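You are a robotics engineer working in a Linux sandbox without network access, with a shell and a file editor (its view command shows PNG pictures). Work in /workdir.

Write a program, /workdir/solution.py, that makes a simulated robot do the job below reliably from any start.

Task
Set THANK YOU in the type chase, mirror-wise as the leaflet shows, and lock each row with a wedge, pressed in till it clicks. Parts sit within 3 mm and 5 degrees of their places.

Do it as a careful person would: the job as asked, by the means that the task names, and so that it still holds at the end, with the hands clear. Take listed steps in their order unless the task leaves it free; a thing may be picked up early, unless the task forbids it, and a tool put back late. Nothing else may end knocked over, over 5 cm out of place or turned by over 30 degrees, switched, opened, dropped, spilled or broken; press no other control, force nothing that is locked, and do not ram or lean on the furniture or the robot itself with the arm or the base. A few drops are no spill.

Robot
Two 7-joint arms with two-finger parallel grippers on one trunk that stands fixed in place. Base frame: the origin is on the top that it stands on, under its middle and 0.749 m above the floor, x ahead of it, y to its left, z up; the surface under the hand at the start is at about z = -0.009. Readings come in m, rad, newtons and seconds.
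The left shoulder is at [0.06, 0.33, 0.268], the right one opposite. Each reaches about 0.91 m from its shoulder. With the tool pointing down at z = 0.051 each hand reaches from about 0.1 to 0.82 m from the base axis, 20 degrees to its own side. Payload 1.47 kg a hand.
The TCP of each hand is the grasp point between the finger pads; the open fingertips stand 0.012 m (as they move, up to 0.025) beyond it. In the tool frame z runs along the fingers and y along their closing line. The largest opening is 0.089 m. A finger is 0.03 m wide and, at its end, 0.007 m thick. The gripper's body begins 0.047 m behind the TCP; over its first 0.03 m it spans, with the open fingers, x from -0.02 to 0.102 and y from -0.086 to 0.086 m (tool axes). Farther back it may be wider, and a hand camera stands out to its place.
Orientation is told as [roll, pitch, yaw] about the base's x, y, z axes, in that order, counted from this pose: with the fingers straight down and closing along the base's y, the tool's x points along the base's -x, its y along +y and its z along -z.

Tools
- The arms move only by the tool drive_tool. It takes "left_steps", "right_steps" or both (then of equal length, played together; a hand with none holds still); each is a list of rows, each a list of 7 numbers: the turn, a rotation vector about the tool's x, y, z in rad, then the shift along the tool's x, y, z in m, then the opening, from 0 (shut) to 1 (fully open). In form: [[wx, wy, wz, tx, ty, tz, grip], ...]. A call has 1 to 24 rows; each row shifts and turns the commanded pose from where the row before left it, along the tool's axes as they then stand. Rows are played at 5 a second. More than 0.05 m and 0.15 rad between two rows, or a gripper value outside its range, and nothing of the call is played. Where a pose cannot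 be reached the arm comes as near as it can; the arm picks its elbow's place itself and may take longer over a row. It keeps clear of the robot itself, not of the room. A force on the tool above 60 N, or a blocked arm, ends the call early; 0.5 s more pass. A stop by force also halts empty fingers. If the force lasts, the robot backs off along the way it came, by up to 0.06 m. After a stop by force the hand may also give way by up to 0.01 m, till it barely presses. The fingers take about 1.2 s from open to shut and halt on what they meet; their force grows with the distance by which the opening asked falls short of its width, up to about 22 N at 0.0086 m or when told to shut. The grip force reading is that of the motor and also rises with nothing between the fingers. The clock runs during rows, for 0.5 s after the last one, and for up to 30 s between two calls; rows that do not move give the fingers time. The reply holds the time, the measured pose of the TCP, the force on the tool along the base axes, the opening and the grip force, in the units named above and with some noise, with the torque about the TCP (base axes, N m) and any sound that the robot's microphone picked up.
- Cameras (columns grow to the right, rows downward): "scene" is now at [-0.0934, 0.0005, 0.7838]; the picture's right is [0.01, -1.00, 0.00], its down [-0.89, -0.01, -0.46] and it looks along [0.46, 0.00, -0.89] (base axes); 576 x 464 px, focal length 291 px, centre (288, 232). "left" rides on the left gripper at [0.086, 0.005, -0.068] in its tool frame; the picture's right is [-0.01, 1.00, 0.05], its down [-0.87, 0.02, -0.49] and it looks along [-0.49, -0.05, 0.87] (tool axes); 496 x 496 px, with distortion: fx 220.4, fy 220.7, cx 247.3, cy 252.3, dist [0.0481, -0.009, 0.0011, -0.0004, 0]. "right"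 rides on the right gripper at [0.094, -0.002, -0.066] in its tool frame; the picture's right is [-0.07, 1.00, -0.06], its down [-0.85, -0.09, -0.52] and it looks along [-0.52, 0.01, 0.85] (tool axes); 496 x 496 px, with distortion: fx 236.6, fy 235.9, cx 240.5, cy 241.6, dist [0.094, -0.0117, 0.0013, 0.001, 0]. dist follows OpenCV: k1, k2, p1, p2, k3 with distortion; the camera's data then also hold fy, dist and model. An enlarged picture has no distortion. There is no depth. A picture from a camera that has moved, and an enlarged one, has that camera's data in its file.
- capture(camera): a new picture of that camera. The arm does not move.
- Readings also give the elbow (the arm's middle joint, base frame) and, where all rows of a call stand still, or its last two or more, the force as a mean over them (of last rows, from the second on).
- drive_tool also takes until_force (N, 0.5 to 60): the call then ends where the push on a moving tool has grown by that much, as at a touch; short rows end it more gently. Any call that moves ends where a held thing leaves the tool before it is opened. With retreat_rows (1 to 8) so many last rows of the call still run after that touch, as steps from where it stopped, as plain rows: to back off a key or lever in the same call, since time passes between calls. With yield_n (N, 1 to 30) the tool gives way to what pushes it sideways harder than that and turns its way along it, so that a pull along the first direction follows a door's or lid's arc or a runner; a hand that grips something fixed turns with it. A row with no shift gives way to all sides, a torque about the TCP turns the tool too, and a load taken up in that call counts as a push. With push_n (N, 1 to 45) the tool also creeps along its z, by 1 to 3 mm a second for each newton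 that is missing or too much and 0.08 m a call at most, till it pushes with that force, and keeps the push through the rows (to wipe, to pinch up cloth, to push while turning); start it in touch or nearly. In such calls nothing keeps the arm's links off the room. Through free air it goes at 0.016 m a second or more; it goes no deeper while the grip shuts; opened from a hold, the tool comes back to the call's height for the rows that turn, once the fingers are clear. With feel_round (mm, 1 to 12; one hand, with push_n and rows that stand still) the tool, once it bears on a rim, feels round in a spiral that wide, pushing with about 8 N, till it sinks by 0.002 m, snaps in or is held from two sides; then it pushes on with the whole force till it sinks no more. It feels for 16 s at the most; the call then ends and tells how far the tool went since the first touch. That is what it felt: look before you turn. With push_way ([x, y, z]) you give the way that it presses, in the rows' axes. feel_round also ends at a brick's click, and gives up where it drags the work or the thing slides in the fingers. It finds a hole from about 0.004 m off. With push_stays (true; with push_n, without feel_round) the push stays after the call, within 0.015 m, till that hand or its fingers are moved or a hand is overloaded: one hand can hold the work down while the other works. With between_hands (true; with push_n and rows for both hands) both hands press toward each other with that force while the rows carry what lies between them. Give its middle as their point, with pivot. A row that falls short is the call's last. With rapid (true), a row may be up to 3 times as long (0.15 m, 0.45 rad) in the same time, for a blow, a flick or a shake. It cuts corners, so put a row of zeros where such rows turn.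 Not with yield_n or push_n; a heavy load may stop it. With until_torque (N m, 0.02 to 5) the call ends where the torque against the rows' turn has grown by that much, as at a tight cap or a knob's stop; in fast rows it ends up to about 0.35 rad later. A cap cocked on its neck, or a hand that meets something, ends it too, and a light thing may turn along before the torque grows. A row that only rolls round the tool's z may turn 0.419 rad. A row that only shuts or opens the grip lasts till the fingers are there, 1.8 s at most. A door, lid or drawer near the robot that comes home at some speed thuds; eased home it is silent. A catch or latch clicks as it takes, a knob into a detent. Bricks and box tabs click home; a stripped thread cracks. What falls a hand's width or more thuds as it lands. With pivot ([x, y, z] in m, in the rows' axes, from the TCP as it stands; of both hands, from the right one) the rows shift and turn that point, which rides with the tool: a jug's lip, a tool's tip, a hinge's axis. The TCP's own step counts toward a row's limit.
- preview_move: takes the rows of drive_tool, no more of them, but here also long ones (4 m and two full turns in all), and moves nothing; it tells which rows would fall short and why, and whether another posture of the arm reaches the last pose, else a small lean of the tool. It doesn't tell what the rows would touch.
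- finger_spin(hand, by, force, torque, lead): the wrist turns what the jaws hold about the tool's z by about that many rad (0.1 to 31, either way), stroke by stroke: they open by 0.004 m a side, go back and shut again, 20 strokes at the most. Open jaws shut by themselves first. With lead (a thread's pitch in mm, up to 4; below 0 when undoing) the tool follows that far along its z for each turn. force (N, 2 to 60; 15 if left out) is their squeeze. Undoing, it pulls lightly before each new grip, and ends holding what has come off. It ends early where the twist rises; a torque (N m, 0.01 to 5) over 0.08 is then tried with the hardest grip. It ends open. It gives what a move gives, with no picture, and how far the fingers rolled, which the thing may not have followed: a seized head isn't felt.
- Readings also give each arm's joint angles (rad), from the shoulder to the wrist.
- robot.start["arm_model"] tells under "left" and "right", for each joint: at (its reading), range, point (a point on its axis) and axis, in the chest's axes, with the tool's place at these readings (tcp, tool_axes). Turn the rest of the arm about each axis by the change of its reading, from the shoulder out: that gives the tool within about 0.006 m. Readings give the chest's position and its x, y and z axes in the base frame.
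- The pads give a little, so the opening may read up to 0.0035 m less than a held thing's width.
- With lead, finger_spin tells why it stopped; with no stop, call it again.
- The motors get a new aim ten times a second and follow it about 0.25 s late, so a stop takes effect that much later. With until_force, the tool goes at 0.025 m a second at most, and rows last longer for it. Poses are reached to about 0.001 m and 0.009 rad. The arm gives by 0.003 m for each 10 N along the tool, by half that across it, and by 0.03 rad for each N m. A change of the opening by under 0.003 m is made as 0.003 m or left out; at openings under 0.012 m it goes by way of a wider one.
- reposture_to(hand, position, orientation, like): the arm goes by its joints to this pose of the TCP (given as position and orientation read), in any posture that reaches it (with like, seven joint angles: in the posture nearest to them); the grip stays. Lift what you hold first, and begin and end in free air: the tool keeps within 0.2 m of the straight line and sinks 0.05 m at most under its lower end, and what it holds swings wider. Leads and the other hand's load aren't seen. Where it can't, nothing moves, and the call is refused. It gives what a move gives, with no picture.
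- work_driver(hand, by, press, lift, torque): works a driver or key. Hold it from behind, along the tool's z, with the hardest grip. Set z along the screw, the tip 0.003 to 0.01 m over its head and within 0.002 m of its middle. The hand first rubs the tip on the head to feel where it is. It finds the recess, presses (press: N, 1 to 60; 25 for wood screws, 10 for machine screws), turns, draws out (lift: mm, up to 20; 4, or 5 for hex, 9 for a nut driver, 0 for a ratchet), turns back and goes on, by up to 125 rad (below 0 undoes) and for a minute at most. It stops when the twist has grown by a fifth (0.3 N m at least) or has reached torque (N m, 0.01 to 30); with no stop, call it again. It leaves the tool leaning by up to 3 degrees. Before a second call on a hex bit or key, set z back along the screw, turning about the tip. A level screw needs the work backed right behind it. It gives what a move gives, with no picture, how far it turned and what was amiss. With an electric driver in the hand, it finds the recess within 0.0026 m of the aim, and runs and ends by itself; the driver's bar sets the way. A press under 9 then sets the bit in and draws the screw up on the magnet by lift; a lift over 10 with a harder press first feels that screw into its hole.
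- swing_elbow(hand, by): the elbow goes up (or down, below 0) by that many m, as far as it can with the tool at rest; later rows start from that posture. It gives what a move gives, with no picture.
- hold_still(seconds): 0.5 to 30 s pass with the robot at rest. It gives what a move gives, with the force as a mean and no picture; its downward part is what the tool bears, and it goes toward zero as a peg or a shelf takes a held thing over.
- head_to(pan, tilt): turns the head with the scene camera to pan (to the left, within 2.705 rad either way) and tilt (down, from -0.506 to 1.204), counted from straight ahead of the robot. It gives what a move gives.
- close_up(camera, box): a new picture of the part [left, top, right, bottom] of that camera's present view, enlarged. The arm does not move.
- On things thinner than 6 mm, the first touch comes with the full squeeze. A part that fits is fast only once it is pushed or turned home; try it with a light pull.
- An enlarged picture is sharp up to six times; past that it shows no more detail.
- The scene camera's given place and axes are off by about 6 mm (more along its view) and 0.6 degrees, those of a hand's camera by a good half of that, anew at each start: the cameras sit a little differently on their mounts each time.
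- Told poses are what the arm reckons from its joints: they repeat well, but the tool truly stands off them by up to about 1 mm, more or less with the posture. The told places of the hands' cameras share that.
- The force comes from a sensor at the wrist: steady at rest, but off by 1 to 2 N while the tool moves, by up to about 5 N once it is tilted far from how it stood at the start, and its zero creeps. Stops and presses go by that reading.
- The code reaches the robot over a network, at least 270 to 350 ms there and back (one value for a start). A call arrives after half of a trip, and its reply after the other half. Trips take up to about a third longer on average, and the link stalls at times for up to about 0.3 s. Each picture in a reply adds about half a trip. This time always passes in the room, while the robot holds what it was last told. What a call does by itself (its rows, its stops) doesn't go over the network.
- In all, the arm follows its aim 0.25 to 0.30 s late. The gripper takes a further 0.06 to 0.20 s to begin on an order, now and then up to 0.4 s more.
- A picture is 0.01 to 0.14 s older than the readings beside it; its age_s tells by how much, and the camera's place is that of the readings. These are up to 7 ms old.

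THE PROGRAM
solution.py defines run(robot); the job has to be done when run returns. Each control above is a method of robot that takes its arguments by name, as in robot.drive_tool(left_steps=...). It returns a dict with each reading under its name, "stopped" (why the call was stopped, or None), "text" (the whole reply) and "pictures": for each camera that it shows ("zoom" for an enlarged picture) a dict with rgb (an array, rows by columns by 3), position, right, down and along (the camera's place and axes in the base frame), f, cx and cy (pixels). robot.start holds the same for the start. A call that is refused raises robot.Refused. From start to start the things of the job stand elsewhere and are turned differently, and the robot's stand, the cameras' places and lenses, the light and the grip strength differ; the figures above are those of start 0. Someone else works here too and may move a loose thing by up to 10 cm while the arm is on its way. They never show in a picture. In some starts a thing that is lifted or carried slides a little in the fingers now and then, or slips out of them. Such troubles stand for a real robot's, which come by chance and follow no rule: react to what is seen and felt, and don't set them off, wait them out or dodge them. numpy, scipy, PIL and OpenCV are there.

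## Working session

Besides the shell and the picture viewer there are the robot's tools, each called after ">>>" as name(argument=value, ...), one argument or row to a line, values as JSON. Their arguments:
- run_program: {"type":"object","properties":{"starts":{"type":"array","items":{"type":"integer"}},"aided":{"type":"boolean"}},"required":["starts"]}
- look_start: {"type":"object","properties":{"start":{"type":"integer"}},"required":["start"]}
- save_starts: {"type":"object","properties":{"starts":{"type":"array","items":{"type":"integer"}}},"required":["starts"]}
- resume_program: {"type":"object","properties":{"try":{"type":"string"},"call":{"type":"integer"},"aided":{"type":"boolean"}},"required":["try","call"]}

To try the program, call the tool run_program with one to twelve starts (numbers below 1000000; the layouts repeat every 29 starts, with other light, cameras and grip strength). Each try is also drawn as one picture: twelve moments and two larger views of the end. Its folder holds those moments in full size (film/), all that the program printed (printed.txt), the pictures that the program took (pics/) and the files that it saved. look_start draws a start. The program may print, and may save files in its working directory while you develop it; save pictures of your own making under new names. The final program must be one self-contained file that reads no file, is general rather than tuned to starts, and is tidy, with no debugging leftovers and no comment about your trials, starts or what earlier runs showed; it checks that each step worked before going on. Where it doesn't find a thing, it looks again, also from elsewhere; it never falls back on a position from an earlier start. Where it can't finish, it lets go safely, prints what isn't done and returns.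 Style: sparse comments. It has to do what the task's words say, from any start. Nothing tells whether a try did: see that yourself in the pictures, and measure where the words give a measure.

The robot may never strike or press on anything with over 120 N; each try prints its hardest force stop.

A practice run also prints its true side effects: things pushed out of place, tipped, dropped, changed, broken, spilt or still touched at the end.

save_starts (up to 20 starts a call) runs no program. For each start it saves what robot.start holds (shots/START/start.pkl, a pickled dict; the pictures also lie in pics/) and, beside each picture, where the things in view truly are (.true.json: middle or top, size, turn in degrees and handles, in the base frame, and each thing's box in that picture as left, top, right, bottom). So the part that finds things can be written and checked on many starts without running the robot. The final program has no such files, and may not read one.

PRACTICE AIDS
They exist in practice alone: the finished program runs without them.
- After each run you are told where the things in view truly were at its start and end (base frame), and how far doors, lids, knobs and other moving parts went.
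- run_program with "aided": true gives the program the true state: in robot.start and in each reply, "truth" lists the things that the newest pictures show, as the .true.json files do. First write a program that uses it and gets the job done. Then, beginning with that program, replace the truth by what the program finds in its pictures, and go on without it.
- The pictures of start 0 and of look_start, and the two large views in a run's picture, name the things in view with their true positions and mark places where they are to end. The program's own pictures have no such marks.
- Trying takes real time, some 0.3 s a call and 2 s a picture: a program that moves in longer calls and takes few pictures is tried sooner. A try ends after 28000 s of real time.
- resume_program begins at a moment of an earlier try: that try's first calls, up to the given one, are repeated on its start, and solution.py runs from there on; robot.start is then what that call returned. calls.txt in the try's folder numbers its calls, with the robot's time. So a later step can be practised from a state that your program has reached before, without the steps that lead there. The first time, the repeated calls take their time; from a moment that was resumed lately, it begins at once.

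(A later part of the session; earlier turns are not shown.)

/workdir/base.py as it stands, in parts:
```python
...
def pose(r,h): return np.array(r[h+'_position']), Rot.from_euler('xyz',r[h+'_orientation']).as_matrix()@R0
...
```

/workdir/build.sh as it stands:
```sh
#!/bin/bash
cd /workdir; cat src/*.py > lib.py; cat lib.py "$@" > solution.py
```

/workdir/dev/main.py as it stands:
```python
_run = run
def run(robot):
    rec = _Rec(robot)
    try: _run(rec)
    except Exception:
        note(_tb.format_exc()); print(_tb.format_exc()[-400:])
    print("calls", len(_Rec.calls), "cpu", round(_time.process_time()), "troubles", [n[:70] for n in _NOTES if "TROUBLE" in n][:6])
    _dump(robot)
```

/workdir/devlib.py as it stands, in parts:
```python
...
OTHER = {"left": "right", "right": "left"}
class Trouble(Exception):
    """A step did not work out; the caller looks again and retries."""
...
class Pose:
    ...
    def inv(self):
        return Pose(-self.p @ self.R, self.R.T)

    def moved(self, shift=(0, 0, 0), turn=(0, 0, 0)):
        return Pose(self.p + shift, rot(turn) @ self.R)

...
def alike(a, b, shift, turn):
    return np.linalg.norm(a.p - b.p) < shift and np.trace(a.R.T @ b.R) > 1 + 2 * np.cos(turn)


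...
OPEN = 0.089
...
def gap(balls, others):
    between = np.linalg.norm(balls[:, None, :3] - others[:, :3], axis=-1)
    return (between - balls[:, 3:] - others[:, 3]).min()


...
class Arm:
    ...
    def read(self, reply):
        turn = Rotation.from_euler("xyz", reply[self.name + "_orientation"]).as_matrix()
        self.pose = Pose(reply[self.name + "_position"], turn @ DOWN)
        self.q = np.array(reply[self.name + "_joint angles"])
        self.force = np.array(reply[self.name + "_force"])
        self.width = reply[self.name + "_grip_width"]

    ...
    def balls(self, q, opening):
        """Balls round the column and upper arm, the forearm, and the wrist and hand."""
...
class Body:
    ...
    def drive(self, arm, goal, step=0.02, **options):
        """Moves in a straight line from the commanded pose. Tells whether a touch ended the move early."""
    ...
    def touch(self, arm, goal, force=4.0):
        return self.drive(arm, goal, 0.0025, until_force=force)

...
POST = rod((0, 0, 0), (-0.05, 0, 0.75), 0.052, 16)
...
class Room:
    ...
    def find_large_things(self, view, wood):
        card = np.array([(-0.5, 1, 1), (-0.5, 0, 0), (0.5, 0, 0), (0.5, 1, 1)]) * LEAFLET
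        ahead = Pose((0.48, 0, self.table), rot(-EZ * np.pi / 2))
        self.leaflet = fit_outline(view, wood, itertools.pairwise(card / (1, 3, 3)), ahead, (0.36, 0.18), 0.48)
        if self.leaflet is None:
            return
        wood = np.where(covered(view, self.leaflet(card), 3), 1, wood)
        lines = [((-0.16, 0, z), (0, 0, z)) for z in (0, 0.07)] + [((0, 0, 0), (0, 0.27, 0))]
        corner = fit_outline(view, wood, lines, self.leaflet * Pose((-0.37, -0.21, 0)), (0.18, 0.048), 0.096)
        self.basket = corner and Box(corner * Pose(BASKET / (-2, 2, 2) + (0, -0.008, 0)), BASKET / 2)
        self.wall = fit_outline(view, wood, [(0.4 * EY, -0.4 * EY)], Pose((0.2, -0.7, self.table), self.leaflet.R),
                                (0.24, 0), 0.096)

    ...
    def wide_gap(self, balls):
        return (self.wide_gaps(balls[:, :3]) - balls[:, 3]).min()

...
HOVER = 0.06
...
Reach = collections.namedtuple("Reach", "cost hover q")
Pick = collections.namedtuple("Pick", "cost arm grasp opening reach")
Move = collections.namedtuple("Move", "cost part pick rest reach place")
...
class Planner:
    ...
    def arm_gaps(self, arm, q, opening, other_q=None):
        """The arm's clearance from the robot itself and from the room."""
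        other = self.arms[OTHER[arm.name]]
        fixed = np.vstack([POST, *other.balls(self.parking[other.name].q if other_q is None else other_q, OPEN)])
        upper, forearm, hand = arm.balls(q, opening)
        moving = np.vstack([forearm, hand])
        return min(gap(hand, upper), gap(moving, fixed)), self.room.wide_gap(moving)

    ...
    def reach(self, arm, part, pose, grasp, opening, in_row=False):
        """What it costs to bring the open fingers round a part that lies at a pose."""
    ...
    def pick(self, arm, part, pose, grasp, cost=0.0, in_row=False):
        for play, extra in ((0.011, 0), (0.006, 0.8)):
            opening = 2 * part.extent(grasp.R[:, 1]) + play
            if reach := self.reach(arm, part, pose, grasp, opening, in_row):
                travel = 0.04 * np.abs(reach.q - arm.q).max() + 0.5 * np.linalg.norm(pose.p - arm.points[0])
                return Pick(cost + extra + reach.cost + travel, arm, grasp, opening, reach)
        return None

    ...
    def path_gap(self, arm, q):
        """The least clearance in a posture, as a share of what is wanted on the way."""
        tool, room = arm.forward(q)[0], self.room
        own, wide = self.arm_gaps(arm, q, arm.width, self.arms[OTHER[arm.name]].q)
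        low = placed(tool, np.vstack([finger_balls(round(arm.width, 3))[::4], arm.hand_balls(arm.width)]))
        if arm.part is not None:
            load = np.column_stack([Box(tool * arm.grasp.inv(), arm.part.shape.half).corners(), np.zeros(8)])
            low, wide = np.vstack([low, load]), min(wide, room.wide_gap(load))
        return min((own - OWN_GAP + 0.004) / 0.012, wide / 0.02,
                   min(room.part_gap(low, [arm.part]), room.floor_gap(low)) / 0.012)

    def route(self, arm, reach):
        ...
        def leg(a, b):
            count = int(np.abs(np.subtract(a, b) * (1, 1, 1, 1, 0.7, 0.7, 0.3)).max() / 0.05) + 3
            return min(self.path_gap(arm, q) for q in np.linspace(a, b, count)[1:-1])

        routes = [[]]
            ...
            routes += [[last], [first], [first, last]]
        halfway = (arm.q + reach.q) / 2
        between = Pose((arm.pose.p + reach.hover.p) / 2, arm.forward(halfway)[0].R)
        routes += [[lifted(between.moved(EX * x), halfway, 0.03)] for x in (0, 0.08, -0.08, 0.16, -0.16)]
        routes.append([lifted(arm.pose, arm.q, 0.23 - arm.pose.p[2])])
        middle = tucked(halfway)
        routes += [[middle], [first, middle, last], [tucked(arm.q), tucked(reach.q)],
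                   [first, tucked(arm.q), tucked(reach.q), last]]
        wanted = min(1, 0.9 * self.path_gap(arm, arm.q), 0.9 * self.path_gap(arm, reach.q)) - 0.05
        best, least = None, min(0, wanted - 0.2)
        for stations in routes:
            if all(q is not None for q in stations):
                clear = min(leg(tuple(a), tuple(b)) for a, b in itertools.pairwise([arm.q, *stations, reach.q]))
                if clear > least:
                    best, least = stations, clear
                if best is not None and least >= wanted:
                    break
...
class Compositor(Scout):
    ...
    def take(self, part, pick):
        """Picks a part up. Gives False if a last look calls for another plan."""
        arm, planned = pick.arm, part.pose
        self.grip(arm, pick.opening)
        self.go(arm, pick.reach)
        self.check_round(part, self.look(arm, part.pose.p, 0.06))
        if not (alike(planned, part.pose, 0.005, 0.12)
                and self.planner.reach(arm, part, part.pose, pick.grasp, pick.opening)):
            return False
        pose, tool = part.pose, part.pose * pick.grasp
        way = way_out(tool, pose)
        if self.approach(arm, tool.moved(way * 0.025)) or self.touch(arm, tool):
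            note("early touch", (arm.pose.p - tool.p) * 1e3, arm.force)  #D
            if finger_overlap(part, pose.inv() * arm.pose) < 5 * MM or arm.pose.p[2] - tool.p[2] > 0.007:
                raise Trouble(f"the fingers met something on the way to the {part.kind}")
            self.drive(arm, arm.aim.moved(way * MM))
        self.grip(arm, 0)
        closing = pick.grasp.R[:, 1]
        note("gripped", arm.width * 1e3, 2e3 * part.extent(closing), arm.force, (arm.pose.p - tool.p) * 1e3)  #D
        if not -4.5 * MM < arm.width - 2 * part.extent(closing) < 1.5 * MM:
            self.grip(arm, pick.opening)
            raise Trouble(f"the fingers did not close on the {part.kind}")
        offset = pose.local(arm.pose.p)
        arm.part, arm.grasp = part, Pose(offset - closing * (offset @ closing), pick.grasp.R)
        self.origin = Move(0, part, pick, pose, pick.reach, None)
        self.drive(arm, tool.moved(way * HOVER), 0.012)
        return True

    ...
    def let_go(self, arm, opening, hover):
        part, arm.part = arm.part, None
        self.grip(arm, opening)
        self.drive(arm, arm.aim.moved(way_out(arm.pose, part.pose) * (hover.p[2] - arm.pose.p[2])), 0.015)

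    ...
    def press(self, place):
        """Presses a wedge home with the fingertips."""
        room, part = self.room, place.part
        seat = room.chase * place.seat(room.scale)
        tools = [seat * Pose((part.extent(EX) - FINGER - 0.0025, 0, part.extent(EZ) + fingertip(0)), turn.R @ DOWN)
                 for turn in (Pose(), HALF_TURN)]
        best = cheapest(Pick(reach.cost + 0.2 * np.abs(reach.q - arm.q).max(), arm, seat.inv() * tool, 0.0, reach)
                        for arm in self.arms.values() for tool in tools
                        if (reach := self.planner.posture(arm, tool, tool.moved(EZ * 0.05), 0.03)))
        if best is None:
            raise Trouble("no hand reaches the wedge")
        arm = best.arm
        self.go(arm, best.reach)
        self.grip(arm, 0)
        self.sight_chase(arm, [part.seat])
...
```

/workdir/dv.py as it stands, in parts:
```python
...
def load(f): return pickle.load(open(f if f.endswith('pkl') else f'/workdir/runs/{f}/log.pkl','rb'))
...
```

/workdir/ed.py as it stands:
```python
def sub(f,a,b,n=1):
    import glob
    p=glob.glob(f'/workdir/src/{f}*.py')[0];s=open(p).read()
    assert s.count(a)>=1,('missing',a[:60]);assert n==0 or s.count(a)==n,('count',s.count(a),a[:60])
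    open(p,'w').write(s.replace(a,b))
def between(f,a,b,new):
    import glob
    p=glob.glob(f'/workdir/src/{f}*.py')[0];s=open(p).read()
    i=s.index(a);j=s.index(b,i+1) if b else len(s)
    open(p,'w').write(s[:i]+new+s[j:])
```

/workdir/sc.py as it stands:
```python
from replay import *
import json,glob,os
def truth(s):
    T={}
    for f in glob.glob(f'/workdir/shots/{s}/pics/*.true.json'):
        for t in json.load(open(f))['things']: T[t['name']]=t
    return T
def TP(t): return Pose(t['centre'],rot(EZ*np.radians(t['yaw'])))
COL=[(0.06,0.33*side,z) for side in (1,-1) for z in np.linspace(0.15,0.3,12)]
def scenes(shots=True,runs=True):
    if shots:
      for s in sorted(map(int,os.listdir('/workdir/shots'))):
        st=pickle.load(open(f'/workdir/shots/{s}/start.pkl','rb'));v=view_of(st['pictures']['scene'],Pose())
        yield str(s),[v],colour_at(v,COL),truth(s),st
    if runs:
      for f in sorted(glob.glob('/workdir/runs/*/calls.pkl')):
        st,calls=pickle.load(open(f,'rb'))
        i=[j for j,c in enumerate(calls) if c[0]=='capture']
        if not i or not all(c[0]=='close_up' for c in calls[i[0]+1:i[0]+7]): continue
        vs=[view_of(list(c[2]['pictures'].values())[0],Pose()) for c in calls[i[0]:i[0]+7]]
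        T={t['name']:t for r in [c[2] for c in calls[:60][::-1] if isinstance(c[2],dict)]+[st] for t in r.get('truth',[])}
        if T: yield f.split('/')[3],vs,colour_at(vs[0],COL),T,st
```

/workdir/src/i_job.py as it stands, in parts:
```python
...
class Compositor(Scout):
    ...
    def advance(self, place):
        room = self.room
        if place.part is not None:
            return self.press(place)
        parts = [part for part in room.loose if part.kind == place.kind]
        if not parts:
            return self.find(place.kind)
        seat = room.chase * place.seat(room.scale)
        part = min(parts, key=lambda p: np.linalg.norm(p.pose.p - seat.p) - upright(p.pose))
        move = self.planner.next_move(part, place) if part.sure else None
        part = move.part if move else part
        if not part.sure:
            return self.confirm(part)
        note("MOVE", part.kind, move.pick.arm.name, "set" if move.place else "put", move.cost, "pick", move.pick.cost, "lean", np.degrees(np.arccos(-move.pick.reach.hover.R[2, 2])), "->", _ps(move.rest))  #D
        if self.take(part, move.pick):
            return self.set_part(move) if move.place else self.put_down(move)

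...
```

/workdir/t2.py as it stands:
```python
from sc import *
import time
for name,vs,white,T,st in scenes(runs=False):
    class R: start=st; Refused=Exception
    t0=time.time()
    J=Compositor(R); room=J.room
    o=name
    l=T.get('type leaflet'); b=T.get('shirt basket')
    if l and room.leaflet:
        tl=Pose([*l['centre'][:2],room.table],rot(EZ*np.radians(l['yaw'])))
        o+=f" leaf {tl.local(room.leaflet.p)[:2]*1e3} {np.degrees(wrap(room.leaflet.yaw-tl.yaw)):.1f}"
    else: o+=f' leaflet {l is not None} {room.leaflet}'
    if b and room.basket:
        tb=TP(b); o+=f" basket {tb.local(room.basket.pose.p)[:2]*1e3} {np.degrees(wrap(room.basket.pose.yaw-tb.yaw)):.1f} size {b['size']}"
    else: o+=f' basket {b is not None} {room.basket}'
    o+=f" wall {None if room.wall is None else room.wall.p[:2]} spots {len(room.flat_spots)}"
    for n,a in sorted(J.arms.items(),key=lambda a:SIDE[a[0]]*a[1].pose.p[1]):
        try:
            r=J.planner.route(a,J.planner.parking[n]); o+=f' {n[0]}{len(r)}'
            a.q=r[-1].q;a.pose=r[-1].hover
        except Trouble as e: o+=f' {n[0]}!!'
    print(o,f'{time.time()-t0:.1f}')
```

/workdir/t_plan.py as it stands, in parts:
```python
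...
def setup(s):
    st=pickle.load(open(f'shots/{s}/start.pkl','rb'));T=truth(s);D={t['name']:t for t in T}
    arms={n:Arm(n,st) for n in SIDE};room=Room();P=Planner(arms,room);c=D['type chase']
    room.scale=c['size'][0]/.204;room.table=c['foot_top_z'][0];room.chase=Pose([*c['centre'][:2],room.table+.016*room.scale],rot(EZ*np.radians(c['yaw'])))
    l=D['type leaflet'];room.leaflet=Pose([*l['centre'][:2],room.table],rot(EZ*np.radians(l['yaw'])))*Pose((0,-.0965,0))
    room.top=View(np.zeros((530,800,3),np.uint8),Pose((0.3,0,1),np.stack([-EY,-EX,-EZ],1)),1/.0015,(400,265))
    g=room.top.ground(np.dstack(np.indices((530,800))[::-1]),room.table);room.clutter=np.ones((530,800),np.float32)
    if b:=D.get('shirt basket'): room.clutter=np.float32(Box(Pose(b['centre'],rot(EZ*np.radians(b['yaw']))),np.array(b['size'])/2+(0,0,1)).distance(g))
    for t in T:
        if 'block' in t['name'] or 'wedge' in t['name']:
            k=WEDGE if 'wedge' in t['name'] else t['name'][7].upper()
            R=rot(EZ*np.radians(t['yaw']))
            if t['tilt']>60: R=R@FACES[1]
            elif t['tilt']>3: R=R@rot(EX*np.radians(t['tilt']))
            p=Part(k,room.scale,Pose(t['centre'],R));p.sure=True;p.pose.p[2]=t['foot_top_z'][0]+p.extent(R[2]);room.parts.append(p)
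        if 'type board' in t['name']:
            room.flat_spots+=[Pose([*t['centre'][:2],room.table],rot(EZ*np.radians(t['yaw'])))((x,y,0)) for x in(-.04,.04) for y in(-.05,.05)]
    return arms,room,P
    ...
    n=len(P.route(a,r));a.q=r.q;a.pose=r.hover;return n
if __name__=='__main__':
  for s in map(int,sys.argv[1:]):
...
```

View /workdir/v1.png

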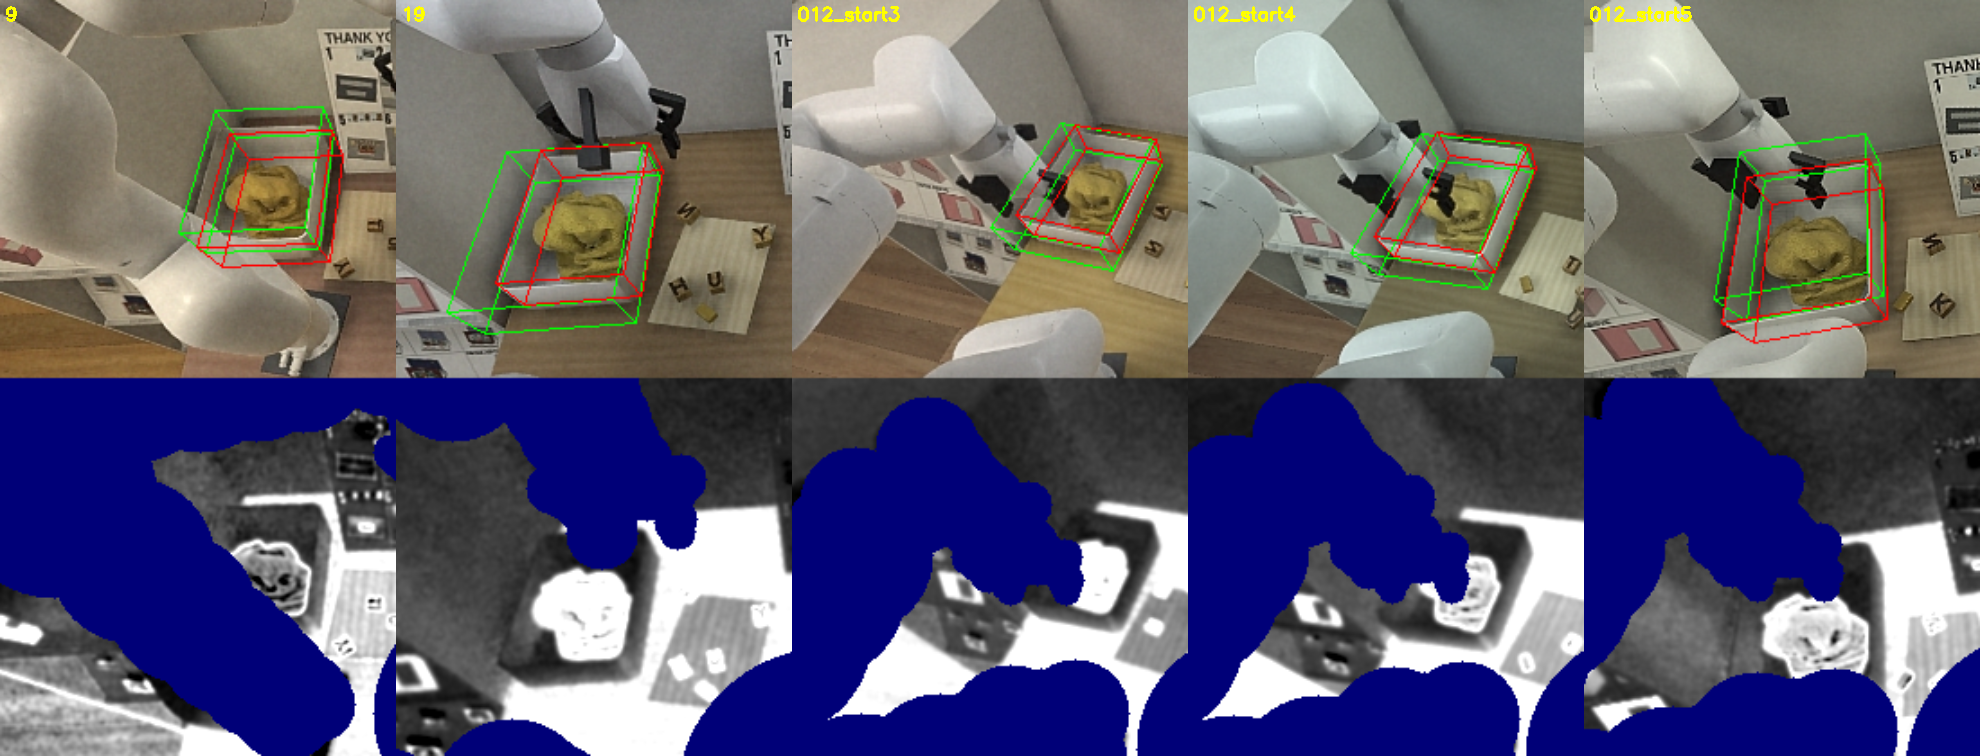

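```bash
cd /workdir && cat > e2.py <<'E'
from ed import *
sub('f',"lines = [((-0.16, 0, z), (0, 0, z)) for z in (0, 0.07)] + [((0, 0, 0), (0, 0.27, 0))]",
 "lines = [((-0.18, 0, 0), (0, 0, 0)), ((0, 0, 0), (0, 0.27, 0)), ((0, 0.295, 0.085), (-0.1, 0.295, 0.085))]")
sub('f',"(0, -0.008, 0)","(0, -0.012, 0)")
E
python3 e2.py;  python3 t3.py rs | grep basket | awk '{printf "%s %s %s | ", $1,$4,$6}'
```

```text
1 15 -0 | 2 -10 -20 | 4 23 -3 | 5 1 -6 | 6 41 5 | 8 6 -1 | 9 -9 -24 | 11 -9 -10 | 15 35 -6 | 18 19 -4 | 19 23 -3 | 29 10 -2 | 30 32 -6 | 33 18 3 | 34 -11 -5 | 37 7 5 | 44 35 -3 | 59 29 0 | 62 6 -5 | 63 -24 -10 | 70 17 -1 | 73 15 2 | 88 8 -13 | 92 2 -8 | 011_start17 -25 -5 | 012_start0 26 -4 | 012_start12 -16 -8 | 012_start20 13 -13 | 012_start3 21 2 | 012_start4 21 -2 | 012_start5 -1 -4 | 012_start8 5 -1 | 
```

```bash
cd /workdir && cat > e2.py <<'E'
from ed import *
sub('f',"(0, -0.012, 0)","(0.004, -0.012, 0)")
E
python3 e2.py; cat > t5.py <<'E'
from sc import *
for s in (1,30,59,88):
    st=pickle.load(open(f'shots/{s}/start.pkl','rb'))
    class R: start=st; Refused=Exception
    J=Compositor(R);P=J.planner;a=J.arms['right'];pk=P.parking['right']
    print(s,a.pose.p,a.q,pk.q,J.room.wall.p,np.degrees(J.room.wall.yaw),J.arms['left'].pose.p)
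    for q in np.linspace(a.q,pk.q,7):
        u,f,h=a.balls(q,OPEN)
        print('  ',np.round(P.path_gap(a,q),2),np.array(P.arm_gaps(a,q,OPEN,J.arms['left'].q))*1e3,J.room.wide_gap(f)*1e3,J.room.wide_gap(h)*1e3)
E
python3 t5.py
```

```text
1 [0.46 0.06 0.26] [ 0.7   0.29  0.1   1.58 -0.03  1.27 -2.34] [-0.19 -0.75  0.    2.6   0.    1.29 -0.19] [ 0.22 -0.56 -0.01] -101.22997278456413 [0.41 0.49 0.28]
   0.97 [217.4   19.39] 19.386028066472385 54.90038230018438
   0.3 [234.99   5.98] 5.980491678815689 27.566635377778113
   0.2 [245.58   3.94] 3.9369971828528554 8.895400423160027
   0.67 [249.11  13.47] 13.470671862792411 23.03291933248501
   1.33 [237.27  26.53] 26.525643656023757 58.52103493223248
   1.25 [201.68  25.  ] 24.997353157045147 79.14754773773198
   2.0 [148.11  39.92] 39.920013072795406 84.86445575279984
30 [0.46 0.07 0.26] [ 0.49  0.32  0.35  1.56 -0.11  1.29 -2.28] [-0.19 -0.75  0.    2.61  0.    1.29 -0.19] [ 0.22 -0.54 -0.01] -101.45915590261647 [0.4  0.52 0.34]
   0.86 [233.83  17.19] 17.186389197276554 47.76152620025085
   0.07 [238.81   1.44] 1.4404373587153518 18.581452294186494
   -0.03 [240.51  -0.65] 2.678967144631575 -0.6489816572242836
   0.66 [239.37  13.28] 13.277675670964134 20.0515777473817
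   0.55 [235.13  10.99] 10.991858573888367 50.293394270336755
   0.3 [202.26   6.01] 6.014009715744832 67.52784587486852
   0.72 [147.78  14.5 ] 14.497070005802783 61.29662066668512
59 [0.46 0.01 0.3 ] [ 0.27  0.18  0.48  1.62 -0.09  1.36 -2.38] [-0.19 -0.75  0.    2.61  0.    1.29 -0.19] [ 0.22 -0.55 -0.01] -100.54242343040715 [0.44 0.47 0.26]
   -0.2 [241.51  -3.95] -3.9505081164391553 53.0868975298408
   -0.18 [236.95  -3.51] -3.513800710279291 33.54682742608447
   0.12 [232.83   2.43] 2.43319033080909 14.759480510666009
   0.6 [228.92  12.02] 12.020440341654586 30.13313277212903
   1.41 [222.78  28.29] 28.29454456464766 58.24553634422119
   1.23 [197.26  24.69] 24.68890755223934 72.21046693287693
   1.46 [147.69  29.19] 29.194310151549573 68.93762295937584
88 [0.46 0.04 0.25] [ 0.66  0.25  0.1   1.68 -0.03  1.22 -2.37] [-0.19 -0.75  0.    2.61  0.    1.29 -0.19] [ 0.23 -0.54 -0.01] -101.45915590261647 [0.36 0.53 0.34]
   0.93 [221.84  18.52] 18.52358788485872 41.96392014713608
   0.31 [237.55   6.16] 6.163801997765978 18.61971409674927
   0.11 [246.6    2.08] 7.463090670948317 2.075677522750759
   0.93 [246.42  18.62] 18.622353893501337 28.13813556489869
   0.14 [231.68   2.78] 2.779572404343282 56.306029578669076
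   0.09 [198.49   1.87] 1.8717499531287276 81.44085227692901
   0.81 [147.94  16.23] 16.23462144728808 63.11683289145959
```

```bash
cd /workdir && cat > e2.py <<'E'
from ed import *
sub('g',"wide / 0.02,\n","(wide + room.doubt / 2) / (0.02 + room.doubt / 2),\n")
sub('i',"""        if not (alike(planned, part.pose, 0.005, 0.12)
                and self.planner.reach(arm, part, part.pose, pick.grasp, pick.opening)):""",
"""        if not (alike(planned, part.pose, 0.005, 0.12)
                and self.planner.reach(arm, part, part.pose, pick.grasp, pick.opening, pick.in_row)):""")
sub('g','"cost arm grasp opening reach")','"cost arm grasp opening reach in_row")')
sub('g',"arm, grasp, opening, reach)","arm, grasp, opening, reach, in_row)")
sub('i',"seat.inv() * tool, 0.0, reach)","seat.inv() * tool, 0, reach, True)")
sub('i',"""        self.drive(arm, tool.moved(way * HOVER), 0.012)
        return True""","""        if self.touch(arm, arm.aim.moved(way * 0.012), 15.0):
            self.let_go(arm, pick.opening, pick.reach.hover)
            raise Trouble(f"the {part.kind} is stuck")
        self.drive(arm, tool.moved(way * HOVER), 0.012)
        return True""")
E
python3 e2.py; python3 - <<'E'
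import re
s=open('/workdir/t_plan.py').read()
a=s.index("    room.top=View");b=s.index("    for t in T:\n        if 'block'")
s=s[:a]+"""    class R: start=st; Refused=Exception
    J=Compositor(R);room.basket,room.wall,room.doubt=J.room.basket,J.room.wall,.006
"""+s[b:]
open('/workdir/t_plan.py','w').write(s)
E
python3 t2.py | awk '{printf "%s %s %s | ", $1,$(NF-2),$(NF-1)}'; nproc; (for g in "0 1 2 3 4" "5 6 7 8 9" "10 11 12 13 14" "15 16 17 18 19 20"; do python3 t_plan.py $g & sleep 1; done; wait) 2>&1 | sort -n
```

```text
0 l1 r1 | 1 r2 l1 | 2 l1 r2 | 3 l1 r1 | 4 l2 r2 | 5 r1 l2 | 6 l1 r1 | 7 l2 r1 | 8 l1 r1 | 9 l1 r1 | 10 l1 r1 | 11 r1 l2 | 12 l1 r1 | 13 l2 r1 | 14 l1 r1 | 15 r1 l2 | 16 l2 r1 | 17 l1 r1 | 18 l1 r1 | 19 r1 l2 | 20 l1 r1 | 29 l1 r1 | 30 r1 l1 | 33 l1 r1 | 34 l2 r1 | 37 l1 r1 | 41 l1 r1 | 42 l1 r1 | 44 r1 l2 | 49 l2 r1 | 58 l1 r1 | 59 r1 l1 | 62 l1 r1 | 63 l1 r1 | 70 l1 r1 | 71 l2 r1 | 73 r1 l2 | 78 l1 r1 | 87 l1 r1 | 88 r1 l1 | 92 l1 r1 | 2
0: T(l4/0 21)(r0) H(r0) A(r2) N(r2) K(r2) w(l3/0)(l1/60)(l0) Y(l0) O(l0) U(r0) w(r3/15)(r1/60 22)(r0) 12s
1: T(r0 21) H(r0) A(l1) N(r3/15 21)(r0) K(r0) w(l3/46 12)(r0) Y(l0) O(r3/30 21)(r0) U(l3/45)(l0) w(l2/60F)(l0) 31s
2: T(l1 22) H(l0) A(l1) N(l0) K(l2) w(r3/0)(l1/60)(l0) Y(l0) O(l0) U(r0) w(l1/60F)(r0) 13s
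3: T(l0) H(r0) A(l3/0 21)(r0) N(l3/0)(r0) K!!no free way was found for the left arm w(r1/60 22)(r0) Y(l0) O(l0) U(r0) w(r2/53)(r0) 11s
4: T(l0) H(r2) A(l1 21) N(l0) K(r2 12) w(l3/15)(l1/60 12)(l0) Y(r0) O(r0) U(r0) w(r3/34 32)(l0) 7s
5: T(l2/53 22)(r1) H(r0) A(l1 21) N(l0) K(r1) w(r4/15)(l1/60 23)(l0) Y(l0) O(r0) U(l0) w(r2/53)(r0) 7s
6: T(r3/0)(r0) H(r0) A(r0) N(r1) K(r3/0)(r1) w(r1/60 12)(r0) Y(l0) O(r0) U(l3/15 33)(r0) w(r1/60 32)(r0) 13s
7: T(l0) H(r3/30)(r0) A- N(l0) K(r0) w(l3/15 21)(r1/60 12)(l0) Y(r0) O(l0 21) U(l0) w(r1/60 12)(r0) 9s
8: T(r0) H(r2) A(r2) N(l0) K(l0) w(l3/15)(l1/60)(l1) Y(r5/48)(r0) O(r4/30)(l1 12) U(l0) w(r3/30)(l1/60 12)(l1 12) 29s
9: T(l1) H(r0) A(r0) N(r0) K(r0) w(l1/60)(l0) Y(r3/15)(l0) O(r0) U(l1) w(r1/53 12)(l0) 11s
10: T(l0) H(r0) A(l3/0)(l0) N(l0) K(l0) w(r3/15)(r1/60 13)(l0) Y(l4/15)(l0) O(r1) U(r3) w(l3/0)(r1/60 23)(l0) 29s
11: T(l1 21) H(r0) A(r0) N(r3/15)(r0) K(l2) w(r3/0)(l1/60 12)(l0) Y(l0) O(l0) U(l0) w(r3/0)(l1/60 12)(l0) 10s
12: T(r0) H(l0) A(r0) N(l0) K(r0) w(r3/0)(r1/60)(r0) Y!!no free way was found for the left arm O(l0) U(r2) w(l1/53 13)(r0) 6s
13: T(r1) H(l0) A(r3/33)(r0) N(r1) K(r3/15)(l0) w(l3/15)(l1/60 12)(r1) Y(r1) O(l1) U(l2 22) w(l2/53F)(l1 21) 30s
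14: T(r3) H(l0) A(r0) N(l4/15 21)(r0) K(l0) w(r3/15)(r1/60 13)(l0) Y(r3/30)(l1) O(l3/15)(r0) U(l1) w(r1/60 13)(l0) 14s
15: T(r0) H(r4/15)(r0) A(r3/22)(r0) N(r0) K(l0) w(r1/53)(r0) Y(l3/15 21)(r0) O(l0) U(r0) w(r3/34 22)(r0) 10s
16: T(r3) H(l0) A(r0) N(l0) K(l0) w(l3/15)(l1/60 13)(l0) Y(r1) O(r2) U(r0) w(l3/0)(l1/60 22)(l0) 14s
17: T(r0) H(l1) A(r0) N(r0) K(l3/15)(l0) w(r1/60 12)(l0) Y(l0) O(l0) U(r0) w(r1/60 23)(l0) 7s
18: T(l0) H(r1) A(r3/30)(r0) N(l0) K(r0) w(r3/0)(r1/60 13)(r0) Y(l0) O(l1) U(r1) w(r3/15)(r1/60 13)(r0) 17s
19: T(r0) H(l0 21) A(r0) N(l1) K(r0) w(r3/0)(l1/60 12)(l0) Y(l0) O(r0) U(l0) w(l1/60 13)(l0) 5s
20: T(l3/15)(r0) H(r0) A(r5/30)(r0) N(l0) K(l0) w!!no free way was found for the left arm Y(r0) O(l0) U(r0) w!!no free way was found for the left arm 20s
```

```bash
cd /workdir && cat > t6.py <<'E'
from t_plan import *
orig=Planner.route
def route(P,a,r):
    try: return orig(P,a,r)
    except Trouble:
        o=P.arms[OTHER[a.name]]
        print(a.name,a.pose.p,'->',r.hover.p,a.q,r.q,'part',a.part and a.part.kind)
        for q in np.linspace(a.q,r.q,6):
            u,f,h=a.balls(q,a.width)
            print('  ',np.round(P.path_gap(a,q),2),np.array(P.arm_gaps(a,q,a.width,o.q))*1e3,round(P.room.wide_gap(f)*1e3),round(P.room.wide_gap(h)*1e3), round(gap(np.vstack([f,h]),POST)*1e3))
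        raise SystemExit
Planner.route=route
import runpy
exec(open('t_plan.py').read().split("if __name__=='__main__':")[1].replace('\n  ','\n'))
E
for s in 3 12 20; do python3 t6.py $s; done
```

```text
left [0.32 0.38 0.25] -> [ 0.24 -0.32  0.1 ] [-0.19 -0.75  0.    2.61 -0.    1.29 -0.19] [ 1.32  0.66  0.    1.57 -0.16  0.68  0.51] part None
   3.58 [147.83  79.33] 79 86 219
   3.47 [220.74  76.77] 77 95 247
   4.07 [242.82  90.69] 91 105 247
   4.04 [216.69  89.84] 106 90 217
   4.63 [ 86.85 103.49] 144 103 157
   2.06 [ 34.71 173.  ] 203 173 74
left [0.32 0.38 0.25] -> [ 0.2  -0.37  0.11] [-0.19 -0.75  0.    2.6  -0.    1.29 -0.19] [ 1.37  1.08  0.    0.74 -0.    1.32  0.79] part None
   3.59 [147.98  79.51] 80 86 218
   3.34 [239.62  73.86] 79 74 251
   2.7 [251.2   59.14] 65 59 253
   3.63 [206.53  80.6 ] 81 93 221
   0.67 [ 18.03 111.14] 148 111 156
   0.43 [ 15.22 231.93] 269 232 65
left [0.2  0.09 0.09] -> [ 0.22 -0.1   0.1 ] [ 1.59 -0.41  0.    3.08 -1.43  0.91  2.54] [1.04 0.53 0.   1.73 0.36 1.44 0.47] part wedge
   3.14 [47.7  87.51] 88 111 49
   -1.77 [-11.3  135.33] 135 144 -11
   2.69 [ 42.28 152.73] 153 166 42
   4.2 [ 86.89 138.33] 138 178 87
   2.8 [118.56 127.1 ] 127 142 121
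   4.72 [ 92.07 117.31] 123 117 154
```

```bash
cd /workdir && cat > e2.py <<'E'
from ed import *
sub('g',"""            return min(self.path_gap(arm, q) for q in np.linspace(a, b, count)[1:-1])
""","""            clear = np.inf
            for q in np.linspace(a, b, count)[1:-1]:
                if (clear := min(clear, self.path_gap(arm, q))) <= least:
                    break
            return clear
""")
sub('g',"""        wanted = min(1, 0.9""","""        scatter = np.random.default_rng(0).normal(size=(60, 7)) * (0.25, 0.25, 0.1, 0.35, 0.3, 0.3, 0.5)
        routes += [[np.clip(q, *(arm.limits + (0.1, -0.1)).T)] for q in np.linspace(arm.q, reach.q, 60) + scatter]
        wanted = min(1, 0.9""")
E
python3 e2.py; python3 t_plan.py 3 12 20; sed -i 's/np.arccos(-move.pick.reach.hover.R\[2, 2\])/np.arccos(min(1, -move.pick.reach.hover.R[2, 2]))/' src/i_job.py; ./build.sh dev/log.py dev/main.py
```

```text
3: T(l0) H(r0) A(l3/0 21)(r0) N(l3/0)(r0) K!!no free way was found for the left arm w(r1/60 22)(r0) Y(l0) O(l0) U(r0) w(r2/53)(r0) 9s
12: T(r0) H(l0) A(r0) N(l0) K(r0) w(r3/0)(r1/60)(r0) Y!!no free way was found for the left arm O(l0) U(r2) w(l1/53 13)(r0) 5s
20: T(l3/15)(r0) H(r0) A(r5/30)(r0) N(l0) K(l0) w(l2/53 22)(l0) Y(l0) O(l0) U(r0) w(l3/15 12)(l1/60)(r0) 19s
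```

```bash
cd /workdir && sed -i 's/np.linspace(a.q,r.q,6)/np.linspace(a.q,r.q,30)[20:]/; s/a.part and a.part.kind)/a.part and a.part.kind,o.pose.p)/' t6.py; python3 t6.py 3;python3 t6.py 12
```

```text
left [ 0.24 -0.32  0.1 ] -> [ 0.15 -0.06  0.11] [ 1.32  0.66  0.    1.57 -0.16  0.68  0.51] [ 1.42 -0.06  0.    2.52 -0.42  0.63  1.57] part K [ 0.32 -0.38  0.25]
   0.93 [ 21.14 201.9 ] 202 268 48
   1.42 [ 27.01 203.37] 203 271 47
   1.95 [ 33.35 204.93] 205 275 47
   2.51 [ 40.13 206.56] 207 278 47
   3.02 [ 46.19 208.25] 208 281 46
   2.72 [ 42.59 208.  ] 208 284 43
   2.46 [ 39.54 201.15] 201 287 40
   2.26 [ 37.09 194.26] 194 291 37
   2.11 [ 35.3  187.34] 187 294 35
   1.73 [ 30.78 180.38] 180 296 31
left [0.32 0.38 0.25] -> [ 0.2  -0.37  0.11] [-0.19 -0.75  0.    2.6  -0.    1.29 -0.19] [ 1.37  1.08  0.    0.74 -0.    1.32  0.79] part None [ 0.32 -0.38  0.25]
   4.26 [120.47  95.06] 103 95 196
   4.38 [89.21 97.7 ] 115 98 185
   4.2 [ 60.45 102.5 ] 129 103 172
   1.29 [ 25.48 109.48] 145 109 158
   -1.62 [ -9.49 118.61] 163 119 145
   -4.38 [-42.6 133.3] 182 133 131
   -3.82 [-35.81 154.95] 204 155 115
   -2.65 [-21.82 180.82] 226 181 99
   -2.13 [-15.61 208.95] 247 209 84
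   0.43 [ 15.22 231.93] 269 232 65
```

```bash
cd /workdir && cat > e2.py <<'E'
from ed import *
sub('g',"""                travel = 0.04 * np.abs(reach.q - arm.q).max() + 0.5 * np.linalg.norm(pose.p - arm.points[0])
""","""                far = np.linalg.norm(pose.p - arm.points[0])
                travel = 0.04 * np.abs(reach.q - arm.q).max() + 0.5 * far + 50 * max(0, far - 0.66)
""")
E
python3 e2.py; python3 t_plan.py 3 12 20 10; ./build.sh dev/log.py dev/main.py
```

```text
3: T(l0) H(r0) A(l3/0 21)(r0) N(l3/0)(r0) K(r3/30)(r0) w(r1/60 12)(r0) Y(l0) O(l0) U(r0) w(r2/53)(r0) 8s
12: T(r0) H(l0) A(r0) N(l0) K(r0) w(r3/0)(r1/60)(r0) Y(r3/30)(r0) O(r0) U(r2) w(r2/53 12)(r0) 7s
20: T(r3/0)(l0) H(r0) A(r5/30)(r0) N(l0) K(l0) w(l2/53 22)(l0) Y(l0) O(l0) U(r0) w(l3/15 12)(l1/60)(r0) 19s
10: T(l0) H(r0) A(l3/0)(l0) N(l0) K(l0) w(l3/30)(r1/60)(l0) Y(l4/15)(l0) O(r1) U(r3) w(l3/0)(r1/60 23)(l0) 15s
```

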